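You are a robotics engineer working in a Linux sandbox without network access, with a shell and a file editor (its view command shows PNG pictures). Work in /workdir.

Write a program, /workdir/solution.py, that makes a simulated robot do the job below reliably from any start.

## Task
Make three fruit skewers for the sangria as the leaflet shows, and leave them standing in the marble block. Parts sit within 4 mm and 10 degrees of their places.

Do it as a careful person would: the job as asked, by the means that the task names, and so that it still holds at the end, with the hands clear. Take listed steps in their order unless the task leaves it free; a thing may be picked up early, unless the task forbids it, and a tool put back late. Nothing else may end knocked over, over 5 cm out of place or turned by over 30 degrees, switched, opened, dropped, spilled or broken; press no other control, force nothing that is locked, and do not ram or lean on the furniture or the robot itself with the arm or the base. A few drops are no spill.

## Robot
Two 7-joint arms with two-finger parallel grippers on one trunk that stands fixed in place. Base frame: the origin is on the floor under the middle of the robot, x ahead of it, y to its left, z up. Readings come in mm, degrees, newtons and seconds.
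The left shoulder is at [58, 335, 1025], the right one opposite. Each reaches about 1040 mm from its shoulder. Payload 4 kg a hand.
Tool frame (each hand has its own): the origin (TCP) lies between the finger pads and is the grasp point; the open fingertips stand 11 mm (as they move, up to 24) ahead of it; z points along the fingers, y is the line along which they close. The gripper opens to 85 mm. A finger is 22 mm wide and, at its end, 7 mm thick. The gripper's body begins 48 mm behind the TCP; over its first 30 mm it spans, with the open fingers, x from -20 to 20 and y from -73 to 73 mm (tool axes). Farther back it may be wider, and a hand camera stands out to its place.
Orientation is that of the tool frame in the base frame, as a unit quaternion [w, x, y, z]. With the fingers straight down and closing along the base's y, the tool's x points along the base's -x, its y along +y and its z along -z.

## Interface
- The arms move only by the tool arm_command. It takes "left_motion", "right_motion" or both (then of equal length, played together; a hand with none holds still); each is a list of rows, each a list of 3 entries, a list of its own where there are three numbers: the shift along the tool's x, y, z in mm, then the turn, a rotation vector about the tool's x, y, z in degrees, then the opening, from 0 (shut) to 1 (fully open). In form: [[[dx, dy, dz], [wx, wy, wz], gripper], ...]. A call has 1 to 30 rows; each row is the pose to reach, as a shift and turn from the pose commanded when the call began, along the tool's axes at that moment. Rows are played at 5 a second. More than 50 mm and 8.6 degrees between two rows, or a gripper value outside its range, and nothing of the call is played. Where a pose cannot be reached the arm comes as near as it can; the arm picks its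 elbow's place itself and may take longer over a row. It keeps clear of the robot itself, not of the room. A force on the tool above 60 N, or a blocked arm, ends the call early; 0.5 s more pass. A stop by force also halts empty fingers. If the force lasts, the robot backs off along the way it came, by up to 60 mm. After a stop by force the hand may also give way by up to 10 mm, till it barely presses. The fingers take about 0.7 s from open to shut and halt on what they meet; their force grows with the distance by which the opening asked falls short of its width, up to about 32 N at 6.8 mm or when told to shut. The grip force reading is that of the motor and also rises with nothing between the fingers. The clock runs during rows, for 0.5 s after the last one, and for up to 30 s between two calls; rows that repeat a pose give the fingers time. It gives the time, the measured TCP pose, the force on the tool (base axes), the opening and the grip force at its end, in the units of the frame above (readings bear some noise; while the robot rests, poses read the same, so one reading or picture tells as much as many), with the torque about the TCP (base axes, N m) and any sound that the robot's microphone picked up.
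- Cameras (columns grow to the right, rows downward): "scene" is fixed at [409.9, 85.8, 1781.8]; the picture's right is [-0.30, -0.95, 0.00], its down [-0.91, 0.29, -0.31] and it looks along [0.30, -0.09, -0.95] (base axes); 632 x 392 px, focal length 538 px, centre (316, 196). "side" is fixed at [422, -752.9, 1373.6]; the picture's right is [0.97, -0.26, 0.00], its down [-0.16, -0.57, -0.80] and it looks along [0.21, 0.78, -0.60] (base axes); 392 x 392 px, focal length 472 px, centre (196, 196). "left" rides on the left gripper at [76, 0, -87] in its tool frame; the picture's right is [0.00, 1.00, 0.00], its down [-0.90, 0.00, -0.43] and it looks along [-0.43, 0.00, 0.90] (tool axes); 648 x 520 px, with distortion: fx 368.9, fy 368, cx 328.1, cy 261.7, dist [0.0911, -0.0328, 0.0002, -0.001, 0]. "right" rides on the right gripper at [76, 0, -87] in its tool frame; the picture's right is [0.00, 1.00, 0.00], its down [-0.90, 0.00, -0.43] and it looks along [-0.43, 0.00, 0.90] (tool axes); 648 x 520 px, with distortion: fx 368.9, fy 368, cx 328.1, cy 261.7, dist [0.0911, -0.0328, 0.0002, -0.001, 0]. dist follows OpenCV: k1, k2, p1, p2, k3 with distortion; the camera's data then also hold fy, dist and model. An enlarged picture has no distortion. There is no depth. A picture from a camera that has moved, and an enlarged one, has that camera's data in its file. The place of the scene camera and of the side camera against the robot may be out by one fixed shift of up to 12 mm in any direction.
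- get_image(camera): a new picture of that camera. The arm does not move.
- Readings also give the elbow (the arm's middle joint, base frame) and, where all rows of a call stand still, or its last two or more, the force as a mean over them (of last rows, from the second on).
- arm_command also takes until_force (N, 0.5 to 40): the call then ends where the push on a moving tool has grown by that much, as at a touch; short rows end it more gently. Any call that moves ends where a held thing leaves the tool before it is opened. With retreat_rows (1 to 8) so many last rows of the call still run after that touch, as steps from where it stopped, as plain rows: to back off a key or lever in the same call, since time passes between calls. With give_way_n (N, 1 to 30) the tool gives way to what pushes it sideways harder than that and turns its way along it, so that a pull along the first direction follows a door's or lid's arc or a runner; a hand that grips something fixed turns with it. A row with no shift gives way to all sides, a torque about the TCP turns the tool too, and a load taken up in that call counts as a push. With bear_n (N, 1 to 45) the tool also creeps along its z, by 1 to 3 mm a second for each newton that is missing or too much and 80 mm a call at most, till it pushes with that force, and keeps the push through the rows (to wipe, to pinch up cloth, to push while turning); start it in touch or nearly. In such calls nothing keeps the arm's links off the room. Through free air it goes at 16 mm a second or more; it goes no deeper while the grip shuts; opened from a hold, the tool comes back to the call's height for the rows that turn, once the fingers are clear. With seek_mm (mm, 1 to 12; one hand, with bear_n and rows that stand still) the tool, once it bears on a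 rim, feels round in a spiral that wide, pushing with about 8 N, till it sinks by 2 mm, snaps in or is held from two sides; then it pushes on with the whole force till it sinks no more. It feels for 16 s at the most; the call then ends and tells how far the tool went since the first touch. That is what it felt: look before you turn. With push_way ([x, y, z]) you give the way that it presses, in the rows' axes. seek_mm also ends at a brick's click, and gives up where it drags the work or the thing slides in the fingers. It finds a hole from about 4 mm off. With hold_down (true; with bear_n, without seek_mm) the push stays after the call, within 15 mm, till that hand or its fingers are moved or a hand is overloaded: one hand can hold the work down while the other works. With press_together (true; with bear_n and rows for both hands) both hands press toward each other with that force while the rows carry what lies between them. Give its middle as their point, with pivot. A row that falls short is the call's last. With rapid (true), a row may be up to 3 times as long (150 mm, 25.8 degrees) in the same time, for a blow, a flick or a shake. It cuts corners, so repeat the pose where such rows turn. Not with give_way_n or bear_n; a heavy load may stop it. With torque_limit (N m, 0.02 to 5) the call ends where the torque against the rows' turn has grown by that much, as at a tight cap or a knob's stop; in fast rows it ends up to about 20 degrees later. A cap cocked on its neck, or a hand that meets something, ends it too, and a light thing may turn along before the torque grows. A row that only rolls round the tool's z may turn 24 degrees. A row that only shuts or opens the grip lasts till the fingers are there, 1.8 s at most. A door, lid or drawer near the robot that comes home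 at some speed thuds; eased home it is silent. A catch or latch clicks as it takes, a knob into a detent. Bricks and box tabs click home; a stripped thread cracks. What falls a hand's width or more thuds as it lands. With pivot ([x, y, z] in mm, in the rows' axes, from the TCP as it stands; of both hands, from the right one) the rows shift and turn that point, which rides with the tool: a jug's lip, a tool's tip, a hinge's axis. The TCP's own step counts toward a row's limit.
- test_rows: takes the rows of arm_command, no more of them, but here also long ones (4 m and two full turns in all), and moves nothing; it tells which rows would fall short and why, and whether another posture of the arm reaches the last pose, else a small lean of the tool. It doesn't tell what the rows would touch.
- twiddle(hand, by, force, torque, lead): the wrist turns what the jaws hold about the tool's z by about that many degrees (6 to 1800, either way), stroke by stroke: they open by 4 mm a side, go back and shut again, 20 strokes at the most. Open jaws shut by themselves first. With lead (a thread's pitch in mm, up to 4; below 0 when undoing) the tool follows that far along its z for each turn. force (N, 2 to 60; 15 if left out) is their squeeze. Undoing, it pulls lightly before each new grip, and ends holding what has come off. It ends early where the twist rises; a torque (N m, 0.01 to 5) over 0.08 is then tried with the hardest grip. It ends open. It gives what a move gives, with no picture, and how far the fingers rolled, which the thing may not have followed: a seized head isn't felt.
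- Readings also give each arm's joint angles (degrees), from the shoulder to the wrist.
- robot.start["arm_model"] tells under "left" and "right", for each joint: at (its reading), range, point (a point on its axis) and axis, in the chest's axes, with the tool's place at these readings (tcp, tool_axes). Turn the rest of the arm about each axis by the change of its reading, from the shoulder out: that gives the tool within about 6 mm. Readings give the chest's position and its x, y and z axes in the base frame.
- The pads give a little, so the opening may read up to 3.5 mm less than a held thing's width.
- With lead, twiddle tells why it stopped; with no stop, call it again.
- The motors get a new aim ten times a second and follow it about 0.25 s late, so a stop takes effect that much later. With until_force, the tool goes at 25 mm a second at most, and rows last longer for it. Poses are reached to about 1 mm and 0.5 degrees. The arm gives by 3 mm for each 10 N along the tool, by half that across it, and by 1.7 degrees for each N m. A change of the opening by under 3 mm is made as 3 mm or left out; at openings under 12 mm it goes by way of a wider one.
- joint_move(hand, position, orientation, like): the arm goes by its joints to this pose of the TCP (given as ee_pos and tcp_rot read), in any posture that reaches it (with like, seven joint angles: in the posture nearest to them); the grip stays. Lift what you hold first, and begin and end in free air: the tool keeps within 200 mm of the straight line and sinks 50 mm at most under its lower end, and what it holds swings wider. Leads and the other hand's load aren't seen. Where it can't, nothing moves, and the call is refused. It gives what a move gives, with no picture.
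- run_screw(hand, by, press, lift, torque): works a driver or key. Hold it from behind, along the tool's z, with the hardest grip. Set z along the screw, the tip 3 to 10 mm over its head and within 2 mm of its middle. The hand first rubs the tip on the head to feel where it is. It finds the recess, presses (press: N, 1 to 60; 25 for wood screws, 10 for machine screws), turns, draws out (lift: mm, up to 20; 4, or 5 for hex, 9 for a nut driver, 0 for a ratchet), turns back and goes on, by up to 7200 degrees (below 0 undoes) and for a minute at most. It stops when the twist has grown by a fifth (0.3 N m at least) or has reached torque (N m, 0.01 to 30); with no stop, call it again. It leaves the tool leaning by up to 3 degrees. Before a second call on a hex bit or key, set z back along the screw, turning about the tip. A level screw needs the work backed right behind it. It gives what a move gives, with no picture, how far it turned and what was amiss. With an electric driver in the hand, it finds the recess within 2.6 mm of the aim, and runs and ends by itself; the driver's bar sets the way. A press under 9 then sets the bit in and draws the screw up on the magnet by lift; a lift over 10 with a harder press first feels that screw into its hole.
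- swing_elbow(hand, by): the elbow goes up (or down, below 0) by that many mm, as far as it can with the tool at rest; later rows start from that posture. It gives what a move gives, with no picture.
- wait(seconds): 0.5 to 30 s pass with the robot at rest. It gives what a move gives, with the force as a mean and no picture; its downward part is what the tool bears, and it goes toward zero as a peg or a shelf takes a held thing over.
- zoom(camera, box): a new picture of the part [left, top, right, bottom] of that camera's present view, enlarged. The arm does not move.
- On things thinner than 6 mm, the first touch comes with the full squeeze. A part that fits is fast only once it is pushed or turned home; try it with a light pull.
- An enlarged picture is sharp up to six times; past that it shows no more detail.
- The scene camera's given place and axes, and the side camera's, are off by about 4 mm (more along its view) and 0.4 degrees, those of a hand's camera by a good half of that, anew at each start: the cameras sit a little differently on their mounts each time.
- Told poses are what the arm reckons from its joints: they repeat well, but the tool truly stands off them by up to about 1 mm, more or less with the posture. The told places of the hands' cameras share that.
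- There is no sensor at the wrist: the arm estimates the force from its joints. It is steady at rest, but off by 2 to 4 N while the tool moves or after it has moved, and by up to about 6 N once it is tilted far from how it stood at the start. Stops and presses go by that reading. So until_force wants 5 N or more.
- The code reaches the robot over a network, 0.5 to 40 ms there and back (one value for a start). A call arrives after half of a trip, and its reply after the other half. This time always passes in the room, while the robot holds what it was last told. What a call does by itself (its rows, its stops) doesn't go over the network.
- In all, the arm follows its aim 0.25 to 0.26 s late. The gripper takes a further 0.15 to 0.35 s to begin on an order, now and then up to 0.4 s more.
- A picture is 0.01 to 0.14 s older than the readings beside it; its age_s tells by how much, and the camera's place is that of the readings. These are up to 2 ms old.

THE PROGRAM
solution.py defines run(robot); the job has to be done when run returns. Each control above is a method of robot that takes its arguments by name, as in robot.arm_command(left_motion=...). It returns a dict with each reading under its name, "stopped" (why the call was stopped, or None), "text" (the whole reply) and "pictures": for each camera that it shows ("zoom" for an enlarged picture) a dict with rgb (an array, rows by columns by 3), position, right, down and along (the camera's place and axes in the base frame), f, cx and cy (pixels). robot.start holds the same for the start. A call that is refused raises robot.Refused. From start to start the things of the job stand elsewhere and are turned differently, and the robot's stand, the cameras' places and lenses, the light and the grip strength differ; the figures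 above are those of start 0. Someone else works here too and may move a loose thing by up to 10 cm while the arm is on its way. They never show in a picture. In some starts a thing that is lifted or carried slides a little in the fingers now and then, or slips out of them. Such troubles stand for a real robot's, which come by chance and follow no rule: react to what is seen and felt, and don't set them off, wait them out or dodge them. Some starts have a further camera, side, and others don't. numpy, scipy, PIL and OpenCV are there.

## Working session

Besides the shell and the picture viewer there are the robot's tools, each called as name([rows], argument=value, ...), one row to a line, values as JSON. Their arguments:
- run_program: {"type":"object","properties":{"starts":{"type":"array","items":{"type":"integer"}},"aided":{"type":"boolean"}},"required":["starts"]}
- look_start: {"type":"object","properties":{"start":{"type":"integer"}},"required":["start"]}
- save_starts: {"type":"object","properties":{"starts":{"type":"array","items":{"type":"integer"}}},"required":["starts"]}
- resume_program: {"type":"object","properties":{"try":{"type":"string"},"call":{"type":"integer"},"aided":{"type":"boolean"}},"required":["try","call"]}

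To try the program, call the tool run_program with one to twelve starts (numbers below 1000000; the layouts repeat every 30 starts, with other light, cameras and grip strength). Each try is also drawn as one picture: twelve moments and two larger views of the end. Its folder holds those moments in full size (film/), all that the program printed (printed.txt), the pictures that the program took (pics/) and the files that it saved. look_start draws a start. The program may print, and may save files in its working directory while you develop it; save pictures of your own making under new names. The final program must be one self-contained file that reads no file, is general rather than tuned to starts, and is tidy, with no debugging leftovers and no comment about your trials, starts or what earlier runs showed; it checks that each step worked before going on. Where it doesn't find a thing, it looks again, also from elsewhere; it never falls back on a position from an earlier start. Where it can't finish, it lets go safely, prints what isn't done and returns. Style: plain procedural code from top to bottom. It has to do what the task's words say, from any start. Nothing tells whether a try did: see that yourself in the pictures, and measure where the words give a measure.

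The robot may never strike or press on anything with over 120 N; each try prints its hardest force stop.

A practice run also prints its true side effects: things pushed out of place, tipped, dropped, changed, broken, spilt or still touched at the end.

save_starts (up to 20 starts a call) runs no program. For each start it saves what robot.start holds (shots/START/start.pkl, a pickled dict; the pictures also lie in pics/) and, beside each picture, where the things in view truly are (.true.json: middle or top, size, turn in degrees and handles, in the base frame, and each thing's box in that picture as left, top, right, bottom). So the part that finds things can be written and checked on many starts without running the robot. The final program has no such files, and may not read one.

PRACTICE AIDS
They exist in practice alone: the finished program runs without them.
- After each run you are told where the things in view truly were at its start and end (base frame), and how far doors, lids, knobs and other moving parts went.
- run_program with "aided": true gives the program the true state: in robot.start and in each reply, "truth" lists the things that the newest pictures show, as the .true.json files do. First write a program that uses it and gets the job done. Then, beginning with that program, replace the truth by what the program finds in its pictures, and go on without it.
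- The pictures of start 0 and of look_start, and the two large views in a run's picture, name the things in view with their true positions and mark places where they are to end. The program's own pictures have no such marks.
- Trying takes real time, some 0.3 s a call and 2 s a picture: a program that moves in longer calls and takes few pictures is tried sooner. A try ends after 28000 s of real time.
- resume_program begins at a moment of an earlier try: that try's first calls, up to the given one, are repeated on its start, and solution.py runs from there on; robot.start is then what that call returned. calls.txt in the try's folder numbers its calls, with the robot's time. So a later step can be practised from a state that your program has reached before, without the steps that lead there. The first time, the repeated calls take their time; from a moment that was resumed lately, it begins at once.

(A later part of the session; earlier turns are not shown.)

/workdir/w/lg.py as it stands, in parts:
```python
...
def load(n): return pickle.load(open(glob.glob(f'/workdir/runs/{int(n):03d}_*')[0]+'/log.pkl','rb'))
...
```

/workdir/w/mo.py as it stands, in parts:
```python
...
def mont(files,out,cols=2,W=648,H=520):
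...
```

```bash
cd /workdir; grep -E "HELD" runs/007_start1/printed.txt | sed -e 's/   HELD//' | tail -56; sed -n '/^l 86/,$p' runs/007_start1/printed.txt | head -3; grep -n "stopped" runs/007_start*/printed.txt | cut -c1-200 | head -30
```

```text
 above orange wheel [-8.5  0.1 18.7] tilt 0 [750.0, -29.0, 934.0]
 down orange wheel [-7.9 -0.1 18.6] tilt 0 [750.0, -28.0, 836.0]
 shut melon ball [-3.4  2.6 15.1] tilt 0 [604.0, 300.0, 762.0]
 lift melon ball [-4.   3.8 15.8] tilt 0 [603.0, 299.0, 811.0]
 rise melon ball [-5.   3.5 16. ] tilt 0 [663.0, 301.0, 915.0]
 carry melon ball [-12.1   3.9  15.1] tilt 1 [677.0, 47.0, 943.0]
 above melon ball [-11.8   4.1  15. ] tilt 1 [742.0, 47.0, 937.0]
 down melon ball [-12.2   4.1  15. ] tilt 1 [748.0, 51.0, 838.0]
 shut melon ball [-2.   3.2 16. ] tilt 0 [687.0, 294.0, 762.0]
 lift melon ball [-3.3  2.9 16.5] tilt 0 [687.0, 295.0, 811.0]
 rise melon ball [-4.3  3.2 16.2] tilt 0 [663.0, 296.0, 914.0]
 carry melon ball [-10.2   2.3  15.5] tilt 1 [680.0, -31.0, 944.0]
 above melon ball [-10.3   2.3  15.2] tilt 1 [744.0, -30.0, 938.0]
 down melon ball [-10.5   3.3  15.2] tilt 1 [749.0, -29.0, 918.0]
 shut melon ball [-0.9  3.7 18.8] tilt 0 [767.0, 192.0, 762.0]
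 lift melon ball [-1.6  4.5 18.5] tilt 0 [766.0, 191.0, 811.0]
 rise melon ball [-2.1  4.  18.6] tilt 0 [662.0, 192.0, 915.0]
 carry melon ball [-8.8  3.  18.2] tilt 0 [679.0, -34.0, 944.0]
 above melon ball [-8.3  2.7 18.1] tilt 0 [744.0, -32.0, 937.0]
 down melon ball [-9.2  2.2 18.2] tilt 0 [749.0, -28.0, 879.0]
 shut lemon wheel [-7.3  3.2 19.6] tilt 0 [774.0, 286.0, 755.0]
 lift lemon wheel [-7.4  3.2 19.2] tilt 0 [774.0, 286.0, 804.0]
 rise lemon wheel [-7.5  3.4 19.6] tilt 0 [660.0, 286.0, 910.0]
 carry lemon wheel [-13.9   3.2  18.6] tilt 1 [677.0, 46.0, 937.0]
 above lemon wheel [-15.    4.   18.8] tilt 0 [741.0, 46.0, 930.0]
 down lemon wheel [-14.2   4.7  18.8] tilt 0 [749.0, 51.0, 857.0]
 shut lemon wheel [-8.3  4.1 18.8] tilt 0 [680.0, 195.0, 755.0]
 lift lemon wheel [-8.3  4.  19.3] tilt 0 [680.0, 195.0, 804.0]
 rise lemon wheel [-9.6  4.1 19. ] tilt 0 [659.0, 196.0, 909.0]
 carry lemon wheel [-16.7   2.8  18.8] tilt 1 [677.0, -33.0, 935.0]
 above lemon wheel [-16.1   2.   18.4] tilt 1 [742.0, -31.0, 929.0]
 down lemon wheel [-16.6   2.4  18.3] tilt 1 [749.0, -28.0, 898.0]
 shut lemon wheel [-7.3  0.8 17.9] tilt 0 [678.0, -251.0, 755.0]
 lift lemon wheel [-7.2  0.6 18.5] tilt 0 [678.0, -250.0, 805.0]
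 rise lemon wheel [-6.9  0.8 18.5] tilt 0 [664.0, -250.0, 911.0]
 carry lemon wheel [-6.6  0.6 18.3] tilt 0 [684.0, -29.0, 940.0]
 above lemon wheel [-6.5  0.6 17.5] tilt 0 [749.0, -28.0, 934.0]
 down lemon wheel [-6.7  0.  17.6] tilt 0 [750.0, -28.0, 910.0]
 shut cored strawberry [ 0.3  6.7 15.7] tilt 0 [596.0, 203.0, 765.0]
 lift cored strawberry [-0.6  6.6 16.2] tilt 0 [596.0, 203.0, 814.0]
 rise cored strawberry [-1.6  5.9 15.9] tilt 0 [661.0, 205.0, 918.0]
 carry cored strawberry [-7.3  3.2 15.3] tilt 1 [677.0, 47.0, 947.0]
 above cored strawberry [-8.   2.7 14.7] tilt 1 [741.0, 48.0, 940.0]
 down cored strawberry [-7.9  3.3 14.1] tilt 1 [748.0, 51.0, 879.0]
 shut cored strawberry [-0.4  0.2 16.4] tilt 0 [590.0, -341.0, 765.0]
 lift cored strawberry [-0.2  0.6 16.7] tilt 0 [591.0, -341.0, 815.0]
 rise cored strawberry [ 0.1  0.7 16.7] tilt 0 [668.0, -339.0, 919.0]
 carry cored strawberry [ 0.3 -0.5 16.6] tilt 1 [684.0, -28.0, 951.0]
 above cored strawberry [ 0.2 -0.1 17.1] tilt 1 [750.0, -27.0, 944.0]
 down cored strawberry [ 0.5  0.1 17.5] tilt 1 [749.0, -29.0, 931.0]
 shut cored strawberry [-0.3  0.3 15.1] tilt 1 [758.0, -349.0, 765.0]
 lift cored strawberry [-0.4 -0.  16. ] tilt 1 [758.0, -349.0, 814.0]
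 rise cored strawberry [-0.5  1.  15.6] tilt 1 [667.0, -350.0, 918.0]
 carry cored strawberry [ 0.8 -0.2 16.2] tilt 1 [686.0, -27.0, 950.0]
 above cored strawberry [ 0.5  0.2 15.9] tilt 1 [750.0, -26.0, 945.0]
 down cored strawberry [ 0.  -0.1 15.8] tilt 1 [748.0, -27.0, 934.0]
runs/007_start1/printed.txt:42:l 73.4 [731. -24. 808.] 1 68 err [-0.4 -1.9 18.5] q [ 78.  83.  67.  90.   3.  -8. -83.] el [ 159.  -77. 1068.] F [7.3, -2.2, -0.1] op 16.0 43.6 stopped in row 9 (left h
runs/007_start1/printed.txt:43:l 83.0 [731. -26. 827.] 1 68 err [  1.   -0.3 -14.5] q [ 78.  85.  67.  88.   1.  -6. -82.] el [ 160.  -78. 1054.] F [1.5, -2.3, 4.9] op 16.0 43.5 stopped in row 3 (left
runs/007_start1/printed.txt:52:r 98.3 [683.  38. 770.] -94 -22 err [-0.8 -1.  18.8] q [  23.   64.    3.   50.  -26.   58. -104.] el [ 410. -184. 1207.] F [1.0, -0.4, -3.3] op 30.8 0.0 stopped in row 
runs/007_start1/printed.txt:126:r 184.4 [743. -28. 844.] 1 40 err [ 0.7  0.  11.8] q [  66.   76.   84.   80.   92.  -48. -160.] el [ 240.   39. 1119.] F [2.1, 1.5, 0.9] op 51.2 42.3 stopped in row 23
runs/007_start1/printed.txt:169:l 230.4 [746. -26. 857.] 1 40 err [ 0.9  0.8 79.9] q [ 58.  56.  51.  66. -28.  36. -20.] el [ 251.   36. 1257.] F [3.6, -0.7, 1.1] op 28.0 44.0 stopped in row 6 (left 
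runs/007_start1/printed.txt:190:l 254.3 [744. -25. 858.] 1 40 err [ 0.6 -0.5 40.8] q [ 59.  59.  51.  69. -32.  33. -18.] el [ 253.   22. 1238.] F [5.3, -1.2, 3.3] op 28.4 43.7 stopped in row 14 (left
runs/007_start1/printed.txt:232:l 300.0 [750. -26. 881.] 1 40 err [-0.1  0.5 42. ] q [ 60.  60.  58.  66. -39.  38. -14.] el [ 249.   17. 1233.] F [1.9, -0.6, 3.7] op 41.6 43.0 stopped in row 9 (left 
runs/007_start1/printed.txt:254:r 323.1 [743. -27. 879.] 1 40 err [ 0.6 -0.8 48.4] q [  65.   68.   84.   77.  103.  -50. -166.] el [ 234.   23. 1174.] F [0.2, 1.2, 0.9] op 41.2 43.3 stopped in row 8 
runs/007_start1/printed.txt:298:r 370.6 [738. -29. 896.] 1 40 err [-0.2 -0.2 48.3] q [  66.   70.   90.   77.  100.  -56. -165.] el [ 231.   28. 1164.] F [0.3, 0.0, -0.2] op 30.4 43.4 stopped in row 5
runs/007_start1/printed.txt:319:r 393.9 [739. -28. 895.] 1 40 err [-0.7  1.1 51.3] q [  66.   66.   84.   76.  106.  -51. -167.] el [ 229.   19. 1189.] F [-1.7, 0.1, 1.4] op 30.4 43.9 stopped in row 5
runs/007_start3/printed.txt:106:r 193.2 [774.  65. 844.] 2 40 err [-0.1 -0.1 11.6] q [ 50.  62.  33.  58. -10.  30. -33.] el [ 305.  -47. 1217.] F [-0.3, -0.8, 0.5] op 50.0 41.4 stopped in row 23 (rig
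runs/007_start3/printed.txt:149:l 243.9 [770.  65. 859.] 2 40 err [ 0.4 -1.3 11.1] q [ 49.  56.  43.  77. -35.  22.  -6.] el [ 294.   67. 1255.] F [-0.7, -0.5, 1.2] op 28.0 41.5 stopped in row 20 (lef
runs/007_start3/printed.txt:170:l 266.3 [768.  64. 858.] 2 40 err [ 0.6 -0.9 36. ] q [ 50.  54.  44.  76. -33.  25.  -8.] el [ 287.   72. 1268.] F [-0.9, 1.2, 0.3] op 28.5 41.5 stopped in row 16 (left
runs/007_start3/printed.txt:212:l 312.0 [775.  65. 880.] 2 40 err [ 0.7 -2.  36.1] q [ 50.  54.  47.  73. -35.  29.  -7.] el [ 284.   71. 1269.] F [-1.9, 1.7, 1.1] op 41.5 40.5 stopped in row 10 (left
runs/007_start3/printed.txt:233:l 336.2 [772.  63. 882.] 2 40 err [ 0.9  0.  48.5] q [ 52.  54.  51.  73. -38.  32.  -5.] el [ 277.   64. 1268.] F [-0.1, 2.2, 2.2] op 41.5 40.5 stopped in row 8 (left 
runs/007_start3/printed.txt:277:l 377.9 [768.  63. 896.] 2 40 err [ 0.2  1.2 48.3] q [ 57.  58.  66.  73. -56.  41.   5.] el [ 264.   31. 1240.] F [-0.6, 0.5, 2.4] op 31.2 42.3 stopped in row 5 (left 
runs/007_start3/printed.txt:299:r 399.4 [769.  64. 893.] 2 40 err [-0.2 -1.  50.8] q [ 60.  65.  69.  56. -52.  48. -10.] el [ 260.   -1. 1195.] F [-3.4, 0.8, 1.7] op 30.5 39.5 stopped in row 6 (right
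runs/007_start5/printed.txt:62:r 99.0 [732. -81. 811.] -7 68 err [-0.5 -0.3  4.3] q [ 72.  81.  63. 100. -12. -17. -65.] el [ 197.   63. 1086.] F [-1.3, 1.7, 3.1] op 16.0 20.3 stopped in row 12 (right
runs/007_start5/printed.txt:311:r 382.6 [ 660. -331.  930.] 50 40 err [-0.6  0.5  0.4] q [-30.  38. -19.  92. -39.  41.  94.] el [ 281. -465. 1357.] F [-0.7, -0.2, -0.2] op 0.0 16.1 stopped in row 4 (
runs/007_start6/printed.txt:32:l 79.2 [612.  21. 770.] 93 -22 err [ 1.1  0.3 11.9] q [ 32.  55.  23.  77. -52.  53. -79.] el [ 359.  154. 1262.] F [1.4, 2.5, 1.1] op 30.4 0.0 stopped in row 7 (left ha
runs/007_start6/printed.txt:35:l 81.2 [612.  21. 820.] 93 -22 err [-1.4 -0.2 -1.1] q [ 32.  52.  24.  77. -50.  56. -82.] el [ 345.  157. 1282.] F [1.2, 0.2, 0.5] op 0.0 31.8 stopped in row 2 (left ha
runs/007_start6/printed.txt:105:r 176.0 [743. -47. 843.] -7 40 err [ 0.4 -0.8 11.2] q [ 65.  72.  76.  79. -72.  40.   5.] el [ 241.   28. 1151.] F [-0.2, 0.1, 1.3] op 48.6 42.0 stopped in row 23 (rig
runs/007_start6/printed.txt:126:r 200.4 [744. -48. 845.] -7 40 err [ 0.2  0.6 23. ] q [ 64.  69.  73.  78. -68.  39.   3.] el [ 242.   21. 1170.] F [-0.4, -0.2, -1.1] op 51.1 42.1 stopped in row 21 (r
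runs/007_start6/printed.txt:148:l 225.4 [742. -46. 858.] -7 40 err [ 0.1 -0.8 23.6] q [ 51.  54.  31.  71. -10.  23. -25.] el [ 282.   67. 1268.] F [-0.7, 0.4, 2.1] op 28.3 43.1 stopped in row 18 (lef
runs/007_start6/printed.txt:169:l 249.6 [739. -49. 858.] -7 40 err [-0.2  0.7 48.6] q [ 51.  52.  31.  69.  -9.  27. -25.] el [ 276.   73. 1279.] F [0.7, -0.1, 2.8] op 28.3 44.0 stopped in row 13 (lef
runs/007_start6/printed.txt:190:l 272.4 [739. -47. 858.] -7 40 err [ 1.   0.4 73.6] q [ 52.  51.  35.  68. -14.  30. -21.] el [ 267.   71. 1285.] F [1.3, -1.6, 1.6] op 28.3 43.3 stopped in row 7 (left
runs/007_start6/printed.txt:211:l 295.0 [746. -48. 880.] -7 40 err [ 1.  -0.9 74.1] q [ 56.  53.  44.  65. -27.  35. -12.] el [ 257.   56. 1277.] F [0.2, 0.2, 3.6] op 41.6 43.1 stopped in row 3 (left 
runs/007_start6/printed.txt:232:l 317.5 [744. -48. 882.] -7 40 err [ 0.2 -0.5 73.6] q [ 58.  54.  50.  66. -34.  36.  -8.] el [ 248.   43. 1269.] F [1.1, 0.1, 1.5] op 41.6 43.4 stopped in row 3 (left 
```

```bash
cd /workdir; python3 -c "
import pickle,json
s=pickle.load(open('shots/1/start.pkl','rb'))
print(s.keys())
print(json.dumps(s['arm_model'])[:3000])
print(s['text'][:1500])
"; cat shots/1/pics/*scene.true.json | python3 -c "
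import json,sys
d=json.load(sys.stdin)
for t in (d if isinstance(d,list) else d.get('things',d)): print(t)
" | head -40
```

```text
dict_keys(['stopped', 'text', 'time', 'left_ee_pos', 'left_tcp_rot', 'left_ft_force', 'left_moment', 'left_opening', 'left_finger_force', 'left_joint angles', 'left_elbow', 'right_ee_pos', 'right_tcp_rot', 'right_ft_force', 'right_moment', 'right_opening', 'right_finger_force', 'right_joint angles', 'right_elbow', 'chest position', 'chest axes', 'pictures', 'arm_model'])
{"left": {"at": [4.39, 14.91, -26.16, 82.31, 6.1, 84.18, 149.33], "range": [[-175.0, 175.0], [-126.0, 126.0], [-175.0, 175.0], [2.0, 145.0], [-175.0, 175.0], [-117.0, 117.0], [-175.0, 175.0]], "point": [[60.0, 330.0, -128.4], [60.4, 335.4, 0.0], [114.9, 337.6, 203.3], [165.7, 327.9, 407.3], [341.4, 217.4, 387.3], [432.2, 163.8, 376.7], [431.7, 162.4, 209.3]], "axis": [[0.0, 0.0, -1.0], [0.0765, 0.9971, 0.0], [0.2566, -0.0197, 0.9663], [0.4935, 0.8623, -0.1135], [0.8579, -0.5041, -0.0997], [0.5059, 0.8626, -0.0078], [-0.0024, -0.0077, -1.0]], "slides": [false, false, false, false, false, false, false], "tcp": [431.3, 161.3, 67.2], "tool_axes": [[-1.0, -0.0049, 0.0024], [-0.0049, 1.0, -0.0077], [-0.0024, -0.0077, -1.0]]}, "right": {"at": [-19.75, 31.57, -55.59, 85.85, 26.39, 76.46, 142.06], "range": [[-175.0, 175.0], [-126.0, 126.0], [-175.0, 175.0], [2.0, 145.0], [-175.0, 175.0], [-117.0, 117.0], [-175.0, 175.0]], "point": [[60.0, -330.0, -128.4], [58.2, -335.1, 0.0], [159.7, -378.3, 179.2], [260.4, -410.6, 361.2], [417.0, -280.8, 315.3], [498.0, -217.1, 290.6], [498.0, -217.0, 123.2]], "axis": [[0.0, 0.0, 1.0], [0.3379, 0.9412, 0.0], [-0.4928, 0.1769, -0.852], [-0.4706, 0.7694, 0.432], [-0.7657, -0.5994, 0.2334], [-0.6165, 0.7874, -0.0003], [-0.0007, -0.0002, 1.0]], "slides":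 [false, false, false, false, false, false, false], "tcp": [498.1, -216.9, -18.9], "tool_axes": [[-1.0, -0.002, -0.0007], [-0.002, 1.0, 0.0002], [0.0007, 0.0002, -1.0]]}}
time: 0.0
left_ee_pos: [431.4, 161.4, 1092.0]
left_tcp_rot: [-0.001, -0.003, 1.0, -0.003]
left_ft_force: [0.0, 0.0, 0.0]
left_moment: [0.0, 0.0, 0.0]
left_opening: 85.3
left_finger_force: 0.1
left_joint angles: [4.4, 14.9, -26.2, 82.3, 6.1, 84.2, 149.3]
left_elbow: [166.0, 328.0, 1432.1]
right_ee_pos: [498.3, -216.7, 1005.8]
right_tcp_rot: [0.0, -0.001, 1.0, 0.0]
right_ft_force: [0.0, 0.0, 0.0]
right_moment: [0.0, 0.0, 0.0]
right_opening: 85.3
right_finger_force: 0.0
right_joint angles: [-19.7, 31.6, -55.6, 85.8, 26.4, 76.5, 142.1]
right_elbow: [259.9, -411.2, 1385.8]
chest position: [0.1, -0.0, 1025.0]
chest axes: [[1.0, 0.0, 0.0], [0.0, 1.0, 0.0], [0.0, 0.0, 1.0]]
{'name': 'marble block', 'centre': [749.0, -27.0, 759.0], 'size': [236.0, 72.0, 38.0], 'yaw': -89.0, 'tilt': 0, 'foot_top_z': [740.0, 778.0], 'box': [272, 116, 396, 175]}
{'name': 'bamboo skewer', 'centre': [584.0, -24.0, 748.0], 'size': [16.0, 16.0, 165.0], 'yaw': 90.0, 'tilt': 90, 'foot_top_z': [740.0, 756.0], 'box': [274, 213, 357, 235]}
{'name': 'orange wheel', 'centre': [763.0, -249.0, 755.0], 'size': [51.0, 54.0, 12.0], 'yaw': 39.0, 'tilt': 0, 'foot_top_z': [749.0, 761.0], 'box': [430, 147, 458, 175]}
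{'name': 'melon ball', 'centre': [606.0, 301.0, 761.0], 'size': [29.0, 31.0, 25.0], 'yaw': 151.0, 'tilt': 0, 'foot_top_z': [749.0, 774.0], 'box': [148, 173, 165, 189]}
{'name': 'lemon wheel', 'centre': [777.0, 289.0, 755.0], 'size': [42.0, 44.0, 12.0], 'yaw': -19.0, 'tilt': 0, 'foot_top_z': [749.0, 761.0], 'box': [174, 93, 197, 115]}
{'name': 'cored strawberry', 'centre': [590.0, -341.0, 764.0], 'size': [32.0, 34.0, 31.0], 'yaw': -111.0, 'tilt': 0, 'foot_top_z': [749.0, 780.0]}
{'name': 'bamboo skewer', 'centre': [631.0, 35.0, 748.0], 'size': [16.0, 16.0, 165.0], 'yaw': -95.0, 'tilt': 90, 'foot_top_z': [740.0, 756.0], 'box': [252, 185, 332, 213]}
{'name': 'orange wheel', 'centre': [587.0, -245.0, 755.0], 'size': [51.0, 54.0, 12.0], 'yaw': -11.0, 'tilt': 0, 'foot_top_z': [749.0, 761.0], 'box': [413, 232, 441, 261]}
{'name': 'melon ball', 'centre': [689.0, 297.0, 761.0], 'size': [29.0, 31.0, 25.0], 'yaw': -43.0, 'tilt': 0, 'foot_top_z': [749.0, 774.0], 'box': [162, 134, 178, 150]}
{'name': 'lemon wheel', 'centre': [684.0, 198.0, 755.0], 'size': [42.0, 44.0, 12.0], 'yaw': -85.0, 'tilt': 0, 'foot_top_z': [749.0, 761.0], 'box': [206, 144, 229, 166]}
{'name': 'cored strawberry', 'centre': [601.0, 208.0, 764.0], 'size': [32.0, 34.0, 31.0], 'yaw': 131.0, 'tilt': 0, 'foot_top_z': [749.0, 780.0], 'box': [193, 185, 211, 202]}
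{'name': 'bamboo skewer', 'centre': [681.0, 10.0, 748.0], 'size': [16.0, 16.0, 165.0], 'yaw': 86.0, 'tilt': 90, 'foot_top_z': [740.0, 756.0], 'box': [268, 160, 348, 187]}
{'name': 'orange wheel', 'centre': [675.0, -342.0, 755.0], 'size': [51.0, 54.0, 12.0], 'yaw': -26.0, 'tilt': 0, 'foot_top_z': [749.0, 761.0], 'box': [469, 199, 499, 227]}
{'name': 'melon ball', 'centre': [770.0, 196.0, 761.0], 'size': [29.0, 31.0, 25.0], 'yaw': 104.0, 'tilt': 0, 'foot_top_z': [749.0, 774.0], 'box': [220, 106, 236, 122]}
{'name': 'lemon wheel', 'centre': [678.0, -251.0, 755.0], 'size': [42.0, 44.0, 12.0], 'yaw': 77.0, 'tilt': 0, 'foot_top_z': [749.0, 761.0], 'box': [427, 191, 450, 214]}
{'name': 'cored strawberry', 'centre': [759.0, -350.0, 764.0], 'size': [32.0, 34.0, 31.0], 'yaw': -116.0, 'tilt': 0, 'foot_top_z': [749.0, 780.0], 'box': [486, 164, 504, 181]}
```

```bash
cd /workdir; for s in 2 3 4 5 6; do echo == $s; grep -E "HELD (shut|rise|carry) (melon|lemon|cored)" runs/007_start$s/printed.txt | sed -e 's/   HELD//' -e 's/\[\([^]]*\)\] tilt \([0-9]*\) \[.*/[\1] t\2/' | paste - - - | sed -e 's/ \(wheel\|ball\|strawberry\)//g' -e 's/rise [a-z]*//' -e 's/carry [a-z]*//'; done; grep -E "^l" runs/007_start1/printed.txt | sed -n '22,40p' | cut -c1-170
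```

```text
== 2
 shut melon [-2.  -0.5 18. ] t0	  [-2.5  0.2 18.2] t0	  [-2.4 -0.5 18.9] t0
 shut melon [-1.9  0.5 18.3] t1	  [-2.1  0.1 19. ] t1	  [-2.5  0.3 18.7] t1
 shut melon [-1.2  0.4 18. ] t0	  [-2.1  0.3 18.6] t0	  [-2.  -0.3 18.8] t0
 shut lemon [-7.4  0.3 19.6] t0	  [-8.4  0.4 18.4] t0	  [-8.3 -0.2 19. ] t0
 shut lemon [-7.7  0.2 19.5] t0	  [-8.1  0.2 19.6] t0	  [-8.9 -0.2 19.6] t0
 shut lemon [-7.3  0.  18. ] t0	  [-8.1  0.1 17.6] t0	  [-7.9 -0.2 17.7] t0
 shut cored [-0.7 -0.1 14.9] t0	  [-1.2 -0.1 15.2] t0	  [-1.1  0.3 15.1] t0
 shut cored [-0.1 -0.7 14.4] t0	  [-1.6 -0.4 14.7] t0	  [-0.8  0.4 15. ] t0
 shut cored [-0.1 -0.1 14.2] t0	  [-0.8 -0.4 14.1] t0	  [ 0.1 -0.1 14.9] t1
== 3
 shut melon [-4.5 -0.2 16.5] t0	  [-4.5 -0.5 17.2] t0	  [-4.5 -0.5 16.9] t1
 shut melon [-1.8 -0.4 18.3] t1	  [-2.  -0.2 18. ] t1	  [-1.3 -0.4 18. ] t1
 shut melon [-0.6 -0.4 19.3] t0	  [-0.2 -0.2 19.6] t0	  [ 0.1 -0.2 19.5] t1
 shut lemon [-9.5 -0.4 17. ] t0	  [-9.3  0.3 17. ] t0	  [-8.7 -0.2 17.3] t0
 shut lemon [-8.  -0.4 20.2] t0	  [-8.2 -0.7 19.7] t0	  [-8.1  0.1 19.2] t0
 shut lemon [-7.7 -0.1 18.2] t0	  [-7.8 -0.5 18.4] t0	  [-7.3  0.6 18.1] t0
 shut cored [ 0.5 -0.2 17.2] t1	  [-0.1 -0.2 17. ] t1	  [ 0.1  0.6 16.6] t1
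 shut cored [ 1.5  0.1 14.8] t0	  [ 0.8 -0.1 14.3] t0	  [ 0.7  0.7 14.6] t0
 shut cored [ 1.7  0.3 15.1] t1	  [ 1.1  0.3 15.2] t1	  [ 1.5  0.3 15.8] t1
== 4
 shut melon [-2.3 -0.6 17.7] t0	  [-2.2 -0.6 17.6] t0	  [-1.6 -0.6 18.2] t0
 shut melon [-2.7 -0.4 16.9] t0	  [-2.6 -0.3 17.1] t0	  [-2.9  0.2 16. ] t0
 shut melon [-2.9 -0.3 17.4] t0	  [-2.9 -0.5 17.4] t0	  [-1.9 -0.1 16.9] t0
 shut lemon [-9.1 -0.3 17.8] t0	  [-8.8 -0.2 17.8] t0	  [-8.2 -0.1 18. ] t0
 shut lemon [-8.5 -0.7 18.4] t0	  [-8.2 -0.9 18.2] t0	  [-7.6  0.1 18.1] t0
 shut lemon [-8.7  1.4 17.1] t0	  [-8.3  1.6 17.3] t0	  [-8.1 -0.2 18. ] t0
 shut cored [-0.5 -0.8 14.4] t0	  [-1.  -0.9 14.8] t0	  [-0.2  0.  14.2] t0
 shut cored [-0.3  1.4 13. ] t0	  [-0.4  1.  13.7] t0	  [ 0.1 -0.3 14. ] t0
 shut cored [-0.5  1.  13. ] t0	  [-1.   1.  12.7] t0	  [ 0.4  0.  13.3] t0
== 5
 shut melon [-2.2 -0.4 16.7] t0	  [-2.   0.2 17.3] t0	  [-1.1 -0.6 15.8] t3
 shut melon [-1.7 -0.3 16.7] t0	  [-1.  -0.3 17.6] t0	  [-0.1 -1.  16.7] t0
 shut melon [-1.3 -0.4 16.9] t0	  [-2.  -0.6 17.1] t0	  [-0.6 -0.5 16.5] t0
 shut lemon [-8.6 -0.  18. ] t0	  [-8.5  0.  18.5] t0	  [-7.6 -0.7 18. ] t0
 shut lemon [-8.7 -0.5 17.6] t0	  [-8.3 -0.8 18.2] t0	  [-6.8 -1.  17.3] t0
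 shut lemon [-8.2 -0.8 18. ] t0	  [-8.2 -0.4 18.6] t0	  [-8.7 -0.  18.5] t1
 shut cored [-0.2 -0.9 14.2] t0	  [-0.3 -0.4 14.7] t1	  [ 1.2 -0.8 14.9] t1
 shut cored [-0.6 -0.4 15.2] t0	  [-1.5 -0.7 16.1] t0	  [-1.9  0.2 16.1] t1
 shut cored [ 1.2 -1.2 14.6] t0	  [-134.2  -13.   104.7] t0	  [  5.4 -77.7 109.1] t0
== 6
 shut melon [-3.2 -0.5 16.7] t0	  [-3.6 -0.2 17.4] t0	  [-2.7  0.4 17.5] t0
 shut melon [-0.8  0.1 18.8] t1	  [-1.6 -0.8 19.2] t1	  [-1.7  0.4 19. ] t1
 shut melon [-2.4 -0.3 17.4] t0	  [-2.7 -0.7 17.8] t0	  [-2.6 -0.2 17.4] t0
 shut lemon [-9.  -0.5 17.3] t0	  [-9.3 -0.3 17.4] t0	  [-8.3 -0.1 17. ] t0
 shut lemon [-8.3 -0.4 20. ] t0	  [-7.7 -0.2 20.3] t0	  [-7.4 -0.  20.6] t1
l 196.2 [600. 308. 776.] -50 40 err [ 1.1 -0.8 -0.7] q [-45.  59. -43. 108. -16.   8.  89.] el [ 307.  590. 1245.] F [2.3, -2.5, 1.4] op 50.8 0.1  
l 198.4 [600. 308. 776.] -50 40 err [ 1.2 -0.7 -0.4] q [-45.  59. -43. 108. -16.   8.  89.] el [ 307.  590. 1245.] F [2.6, -2.4, 1.8] op 28.0 44.1  
l 199.6 [600. 308. 826.] -50 40 err [ 1.1 -1.  -0.5] q [-46.  52. -44. 108. -17.  14.  86.] el [ 284.  571. 1287.] F [2.9, -1.7, -1.6] op 28.0 43.5  
l 200.7 [660. 308. 930.] -50 40 err [1.5 0.4 0.4] q [-39.  42. -38.  92. -19.  34.  77.] el [ 274.  511. 1338.] F [1.9, -2.6, 0.1] op 28.0 43.9  
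l 203.1 [675.  50. 961.] 1 40 err [1.  0.9 1.1] q [ 64.  43.  52.  90. -29.  26. -10.] el [ 193.   74. 1331.] F [3.0, -0.6, 1.1] op 28.0 43.5  
l 204.4 [740.  51. 955.] 1 40 err [ 0.9 -0.1  0.9] q [ 55.  48.  48.  78. -30.  30.  -9.] el [ 249.   77. 1303.] F [3.2, -1.3, 1.0] op 28.0 43.2  
l 205.2 [746.  55. 955.] 1 40 err [0.6 0.6 0.4] q [ 54.  48.  48.  77. -30.  30.  -8.] el [ 254.   80. 1302.] F [2.0, -1.8, -0.6] op 28.0 43.5  
l 209.7 [746.  55. 857.] 1 40 err [ 1.1 -0.1  0.6] q [ 51.  55.  40.  82. -34.  18.  -7.] el [ 284.   66. 1264.] F [2.4, -0.9, 2.1] op 28.0 43.9  
l 210.8 [746.  55. 857.] 1 40 err [ 1.1 -0.1  0.6] q [ 51.  55.  40.  82. -34.  18.  -7.] el [ 284.   66. 1264.] F [2.5, -0.9, 2.4] op 43.5 0.1  
l 211.9 [717.  55. 891.] 1 40 err [1.2 0.6 1. ] q [ 55.  50.  43.  86. -32.  19.  -8.] el [ 252.   69. 1294.] F [5.2, -0.7, 0.8] op 43.5 0.1  
l 212.8 [657.  54. 951.] 1 40 err [0.6 0.3 1.1] q [ 66.  42.  52.  94. -30.  23.  -9.] el [ 182.   75. 1336.] F [4.1, -1.6, 0.3] op 43.5 0.1  
l 215.4 [650. 297. 940.] -50 40 err [ 0.6  0.5 -0.4] q [-40.  41. -41.  94. -18.  33.  75.] el [ 264.  510. 1346.] F [1.1, -2.1, 1.5] op 51.7 0.0  
l 216.7 [683. 304. 826.] -50 40 err [ 0.6 -0.6 -0.6] q [-37.  56. -39.  92. -14.  23.  80.] el [ 332.  542. 1266.] F [3.4, -2.1, 1.5] op 51.7 0.1  
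l 217.4 [683. 304. 826.] -50 40 err [ 0.5 -0.6 -0.6] q [-37.  56. -39.  92. -14.  23.  80.] el [ 332.  542. 1266.] F [3.4, -2.0, 1.5] op 51.7 0.1  
l 219.9 [683. 304. 776.] -50 40 err [ 0.7 -1.1 -1. ] q [-37.  62. -39.  92. -13.  18.  82.] el [ 351.  556. 1228.] F [2.0, -3.3, 2.4] op 51.7 0.0  
l 221.8 [683. 304. 776.] -50 40 err [ 0.6 -1.  -0.6] q [-37.  62. -39.  92. -13.  18.  82.] el [ 351.  556. 1229.] F [1.9, -3.1, 2.9] op 28.0 43.8  
l 222.9 [683. 304. 826.] -50 40 err [ 0.8 -0.8 -0.4] q [-36.  55. -38.  92. -16.  23.  81.] el [ 333.  539. 1268.] F [2.2, -3.3, -2.3] op 28.0 43.7  
l 224.1 [660. 304. 930.] -50 40 err [ 0.8 -0.2 -0.9] q [-39.  43. -40.  93. -18.  33.  76.] el [ 275.  514. 1336.] F [0.1, -1.8, 1.4] op 28.0 44.1  
l 226.8 [676. -30. 961.] 1 40 err [1.4 0.9 1.4] q [ 69.  49.  56.  78. -27.  34. -21.] el [ 185.   32. 1294.] F [4.1, -1.7, 2.7] op 28.0 43.6  
```

```bash
cd /workdir; cat w/lg.py w/mo.py; python3 w/lg.py 006 | head -130 | awk '{printf "%s | ", $0} END{print ""}' | cut -c1-4000; python3 w/lg.py 007_start1
```

```text
import sys,glob,pickle,cv2,numpy as np
sys.path.insert(0,'/workdir/w'); from mo import mont
def load(n): return pickle.load(open(glob.glob(f'/workdir/runs/{int(n):03d}_*')[0]+'/log.pkl','rb'))
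if __name__=='__main__':
    L=load(sys.argv[1])
    if len(sys.argv)==2: print([(i,e['cam'][0],e['tag']) for i,e in enumerate(L)]); sys.exit()
    cols=int(sys.argv[2]); ims=[]
    for a in sys.argv[3:]:
        for i in ([int(a)] if a.isdigit() else [i for i,e in enumerate(L) if e['tag']==a]):
            im=np.ascontiguousarray(L[i]['pic']['rgb'][:,:,::-1]); im=np.clip(im*1.35,0,255).astype('uint8')
            cv2.putText(im,f"{i} {L[i]['tag']}",(4,24),0,0.8,(0,255,255),2); ims.append(im)
    W=min(648,1700//cols); mont(ims,'/workdir/w/o.png',cols,W,W*520//648)
import sys,cv2,numpy as np,glob,os
def mont(files,out,cols=2,W=648,H=520):
    ims=[]
    for f in files:
        im=cv2.imread(f) if isinstance(f,str) else f
        s=min(W/im.shape[1],H/im.shape[0])
        if abs(s-1)>1e-3: im=cv2.resize(im,None,fx=s,fy=s,interpolation=cv2.INTER_AREA if s<1 else cv2.INTER_CUBIC)
        c=np.zeros((H,W,3),np.uint8); c[:min(H,im.shape[0]),:min(W,im.shape[1])]=im[:H,:W]
        if isinstance(f,str): cv2.putText(c,os.path.basename(f)[:-4],(4,16),0,0.5,(0,255,255),1)
        ims.append(c)
    while len(ims)%cols: ims.append(np.zeros_like(ims[0]))
    cv2.imwrite(out,np.vstack([np.hstack(ims[i:i+cols]) for i in range(0,len(ims),cols)]))
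if __name__=='__main__':
    d=glob.glob(f'runs/{int(sys.argv[1]):03d}_*')[0]
    cols=int(sys.argv[2]); fs=[]
    for n in sys.argv[3:]: fs+=sorted(glob.glob(f'{d}/pics/{int(n):03d}_*.png'))
    W=min(648,1700//cols)
    mont(fs,'w/o.png',cols,W,W*520//648)
[(0, 'l', 'survey'), (1, 'r', 'survey'), (2, 'l', 'skhover'), (3, 'l', 'skhover'), (4, 'l', 'skdown'), (5, 'l', 'skheld'), (6, 'l', 'skpre'), (7, 'l', 'skabove'), (8, 'l', 'skmouth'), (9, 'l', 'skmouthz'), (10, 'l', 'skin'), (11, 'l', 'skout'), (12, 'r', 'skhover'), (13, 'r', 'skhover'), (14, 'r', 'skdown'), (15, 'r', 'skheld'), (16, 'r', 'skpre'), (17, 'r', 'skabove'), (18, 'r', 'skmouth'), (19, 'r', 'skmouthz'), (20, 'r', 'skin'), (21, 'r', 'skout'), (22, 'l', 'skhover'), (23, 'l', 'skhover'), (24, 'l', 'skdown'), (25, 'l', 'skheld'), (26, 'l', 'skpre'), (27, 'l', 'skabove'), (28, 'l', 'skmouth'), (29, 'l', 'skmouthz'), (30, 'l', 'skin'), (31, 'l', 'skout'), (32, 's', ''), (33, 'r', 'fhover'), (34, 'r', 'fhover'), (35, 'r', 'fheld'), (36, 'r', 'fpre'), (37, 'r', 'fprez'), (38, 'r', 'fabove'), (39, 'r', 'fout'), (40, 'r', 'fhover'), (41, 'r', 'fhover'), (42, 'r', 'fheld'), (43, 'r', 'fpre'), (44, 'r', 'fprez'), (45, 'r', 'fabove'), (46, 'r', 'fout'), (47, 'r', 'fhover'), (48, 'r', 'fhover'), (49, 'r', 'fheld'), (50, 'r', 'fpre'), (51, 'r', 'fprez'), (52, 'r', 'fabove'), (53, 'r', 'fout'), (54, 'l', 'fhover'), (55, 'l', 'fhover'), (56, 'l', 'fheld'), (57, 'l', 'fpre'), (58, 'l', 'fprez'), (59, 'l', 'fabove'), (60, 'l', 'fout'), (61, 'l', 'fhover'), (62, 'l', 'fhover'), (63, 'l', 'fheld'), (64, 'l', 'fpre'), (65, 'l', 'fprez'), (66, 'l', 'fabove'), (67, 'l', 'fout'), (68, 'l', 'fhover'), (69, 'l', 'fhover'), (70, 'l', 'fheld'), (71, 'l', 'fpre'), (72, 'l', 'fprez'), (73, 'l', 'fabove'), (74, 'l', 'fout'), (75, 'l', 'fhover'),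 (76, 'l', 'fhover'), (77, 'l', 'fheld'), (78, 'l', 'fpre'), (79, 'l', 'fprez'), (80, 'l', 'fabove'), (81, 'l', 'fout'), (82, 'l', 'fhover'), (83, 'l', 'fhover'), (84, 'l', 'fheld'), (85, 'l', 'fpre'), (86, 'l', 'fprez'), (87, 'l', 'fabove'), (88, 'l', 'fout'), (89, 'r', 'fhover'), (90, 'r', 'fhover'), (91, 'r', 'fheld'), (92, 'r', 'fpre'), (93, 'r', 'fprez'), (94, 'r', 'fabove'), (95, 'r', 'fout'), (96, 'l', 'fhover'), (97, 'l', 'fhover'), (98, 'l', 'fheld'), (99, 'l', 'fpre'), (100, 'l', 'fprez'), (101, 'l', 'fabove'), (102, 'l', 'fout'), (103, 'r', 'fhover'), (104, 'r', 'fhover'), (105, 'r', 'fheld'), (106, 'r', 'fpre'), (107, 'r', 'fprez'), (108, 'r', 'fabove'), (109, 'r', 'fout'), (110, 'r', 'fhover'), (111, 'r', 'fhover'), (112, 'r', 'fheld'), (113, 'r', 'fpre'), (114, 'r', 'fprez'), (115, 'r', 'fabove'), (116, 'r', 'fout')] | Traceback (most recent call last):
  File "/workdir/w/lg.py", line 5, in <module>
    L=load(sys.argv[1])
  File "/workdir/w/lg.py", line 3, in load
    def load(n): return pickle.load(open(glob.glob(f'/workdir/runs/{int(n):03d}_*')[0]+'/log.pkl','rb'))
                                                                    ~~~^^^
ValueError: invalid literal for int() with base 10: '007_start1'
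```

```bash
cd /workdir; cat > w/lg.py <<'E'
import sys,glob,pickle,cv2,numpy as np
sys.path.insert(0,'/workdir/w'); from mo import mont
def rdir(n):
    n=str(n); a,_,b=n.partition('.')
    return sorted(glob.glob(f'/workdir/runs/{int(a):03d}_start{b or "*"}'))[0]
def load(n): return pickle.load(open(rdir(n)+'/log.pkl','rb'))
if __name__=='__main__':
    runs=sys.argv[1].split(',')
    if len(sys.argv)==2: print(' '.join(f"{i}{e['cam'][0]}:{e['tag']}" for i,e in enumerate(load(runs[0])))); sys.exit()
    cols=int(sys.argv[2]); ims=[]
    for run in runs:
      L=load(run)
      for a in sys.argv[3:]:
        for i in ([int(a)] if a.isdigit() else [i for i,e in enumerate(L) if e['tag']==a]):
            im=np.ascontiguousarray(L[i]['pic']['rgb'][:,:,::-1]); im=np.clip(im*1.25,0,255).astype('uint8')
            cv2.putText(im,f"{run} {i} {L[i]['tag']}",(4,24),0,0.8,(0,255,255),2); ims.append(im)
    W=min(648,1700//cols); mont(ims,'/workdir/w/o.png',cols,W,W*520//648)
E
python3 w/lg.py 6 3 0 1 3 4 5 6 7 9 11
```

```text
(no output)
```

View /workdir/w/o.png

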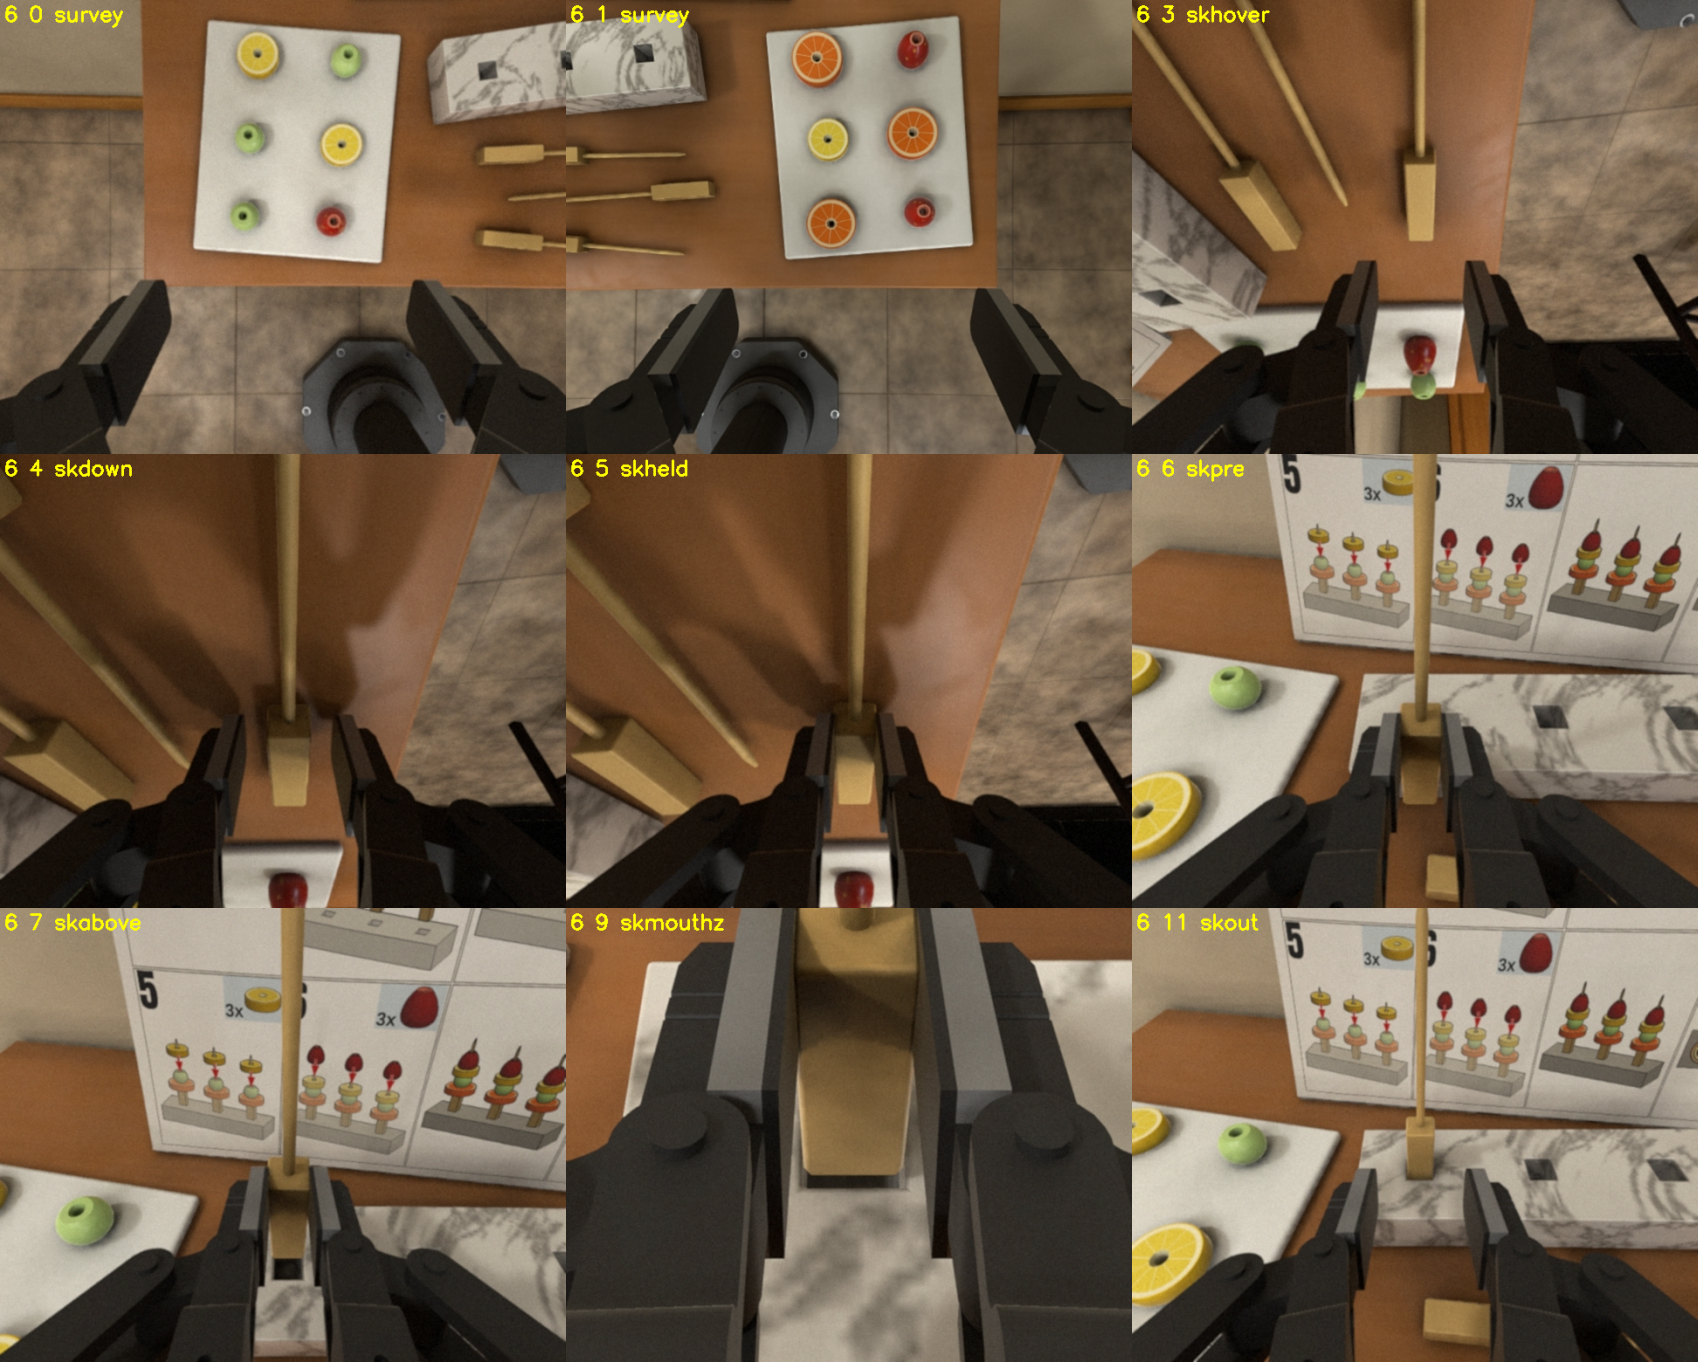

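```bash
cd /workdir; python3 w/lg.py 6 4 34 35 36 38 55 56 57 59 76 78 80 81 104 106 108 109
```

```text
(no output)
```

View /workdir/w/o.png

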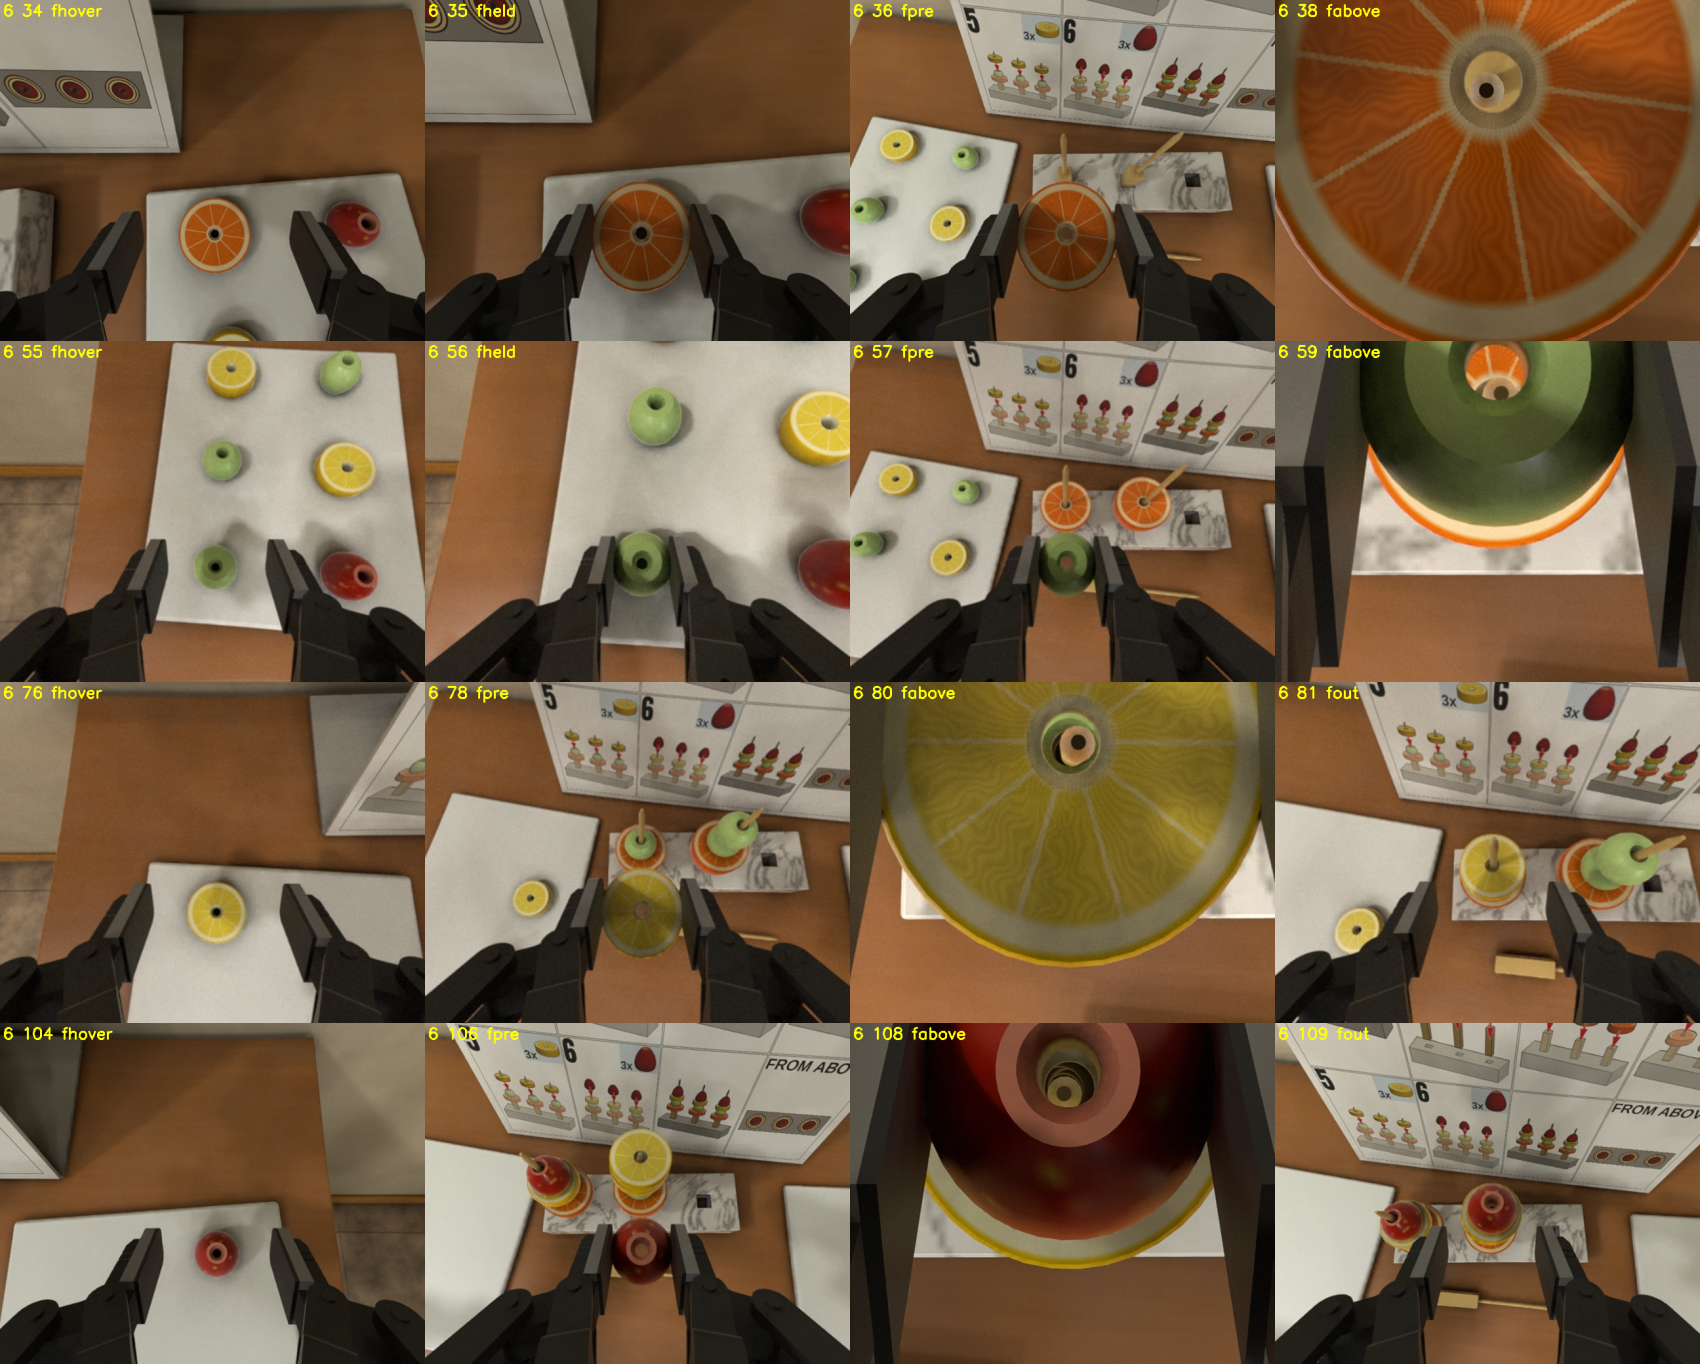

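```bash
cd /workdir; python3 w/lg.py 7.1 ; python3 - <<'E'
import sys; sys.path.insert(0,'w')
from lg import *
ims=[]
for s in range(1,7):
    L=load(f'7.{s}')
    for tag,k in (('fingers',0),('middle',1),('skhover',1),('skabovez',0)):
        e=[e for e in L if e['tag']==tag][k]
        ims.append(np.ascontiguousarray(e['pic']['rgb'][:,:,::-1]))
mont(ims,'w/o.png',4,400,321)
E
```

```text
0l:survey 1r:survey 2l:fingers 3l:fingersz 4l:middle 5r:fingers 6r:fingersz 7r:middle 8r:skhover 9r:skabovez 10l:skhover 11l:skabovez 12r:skhover 13r:skabovez
```

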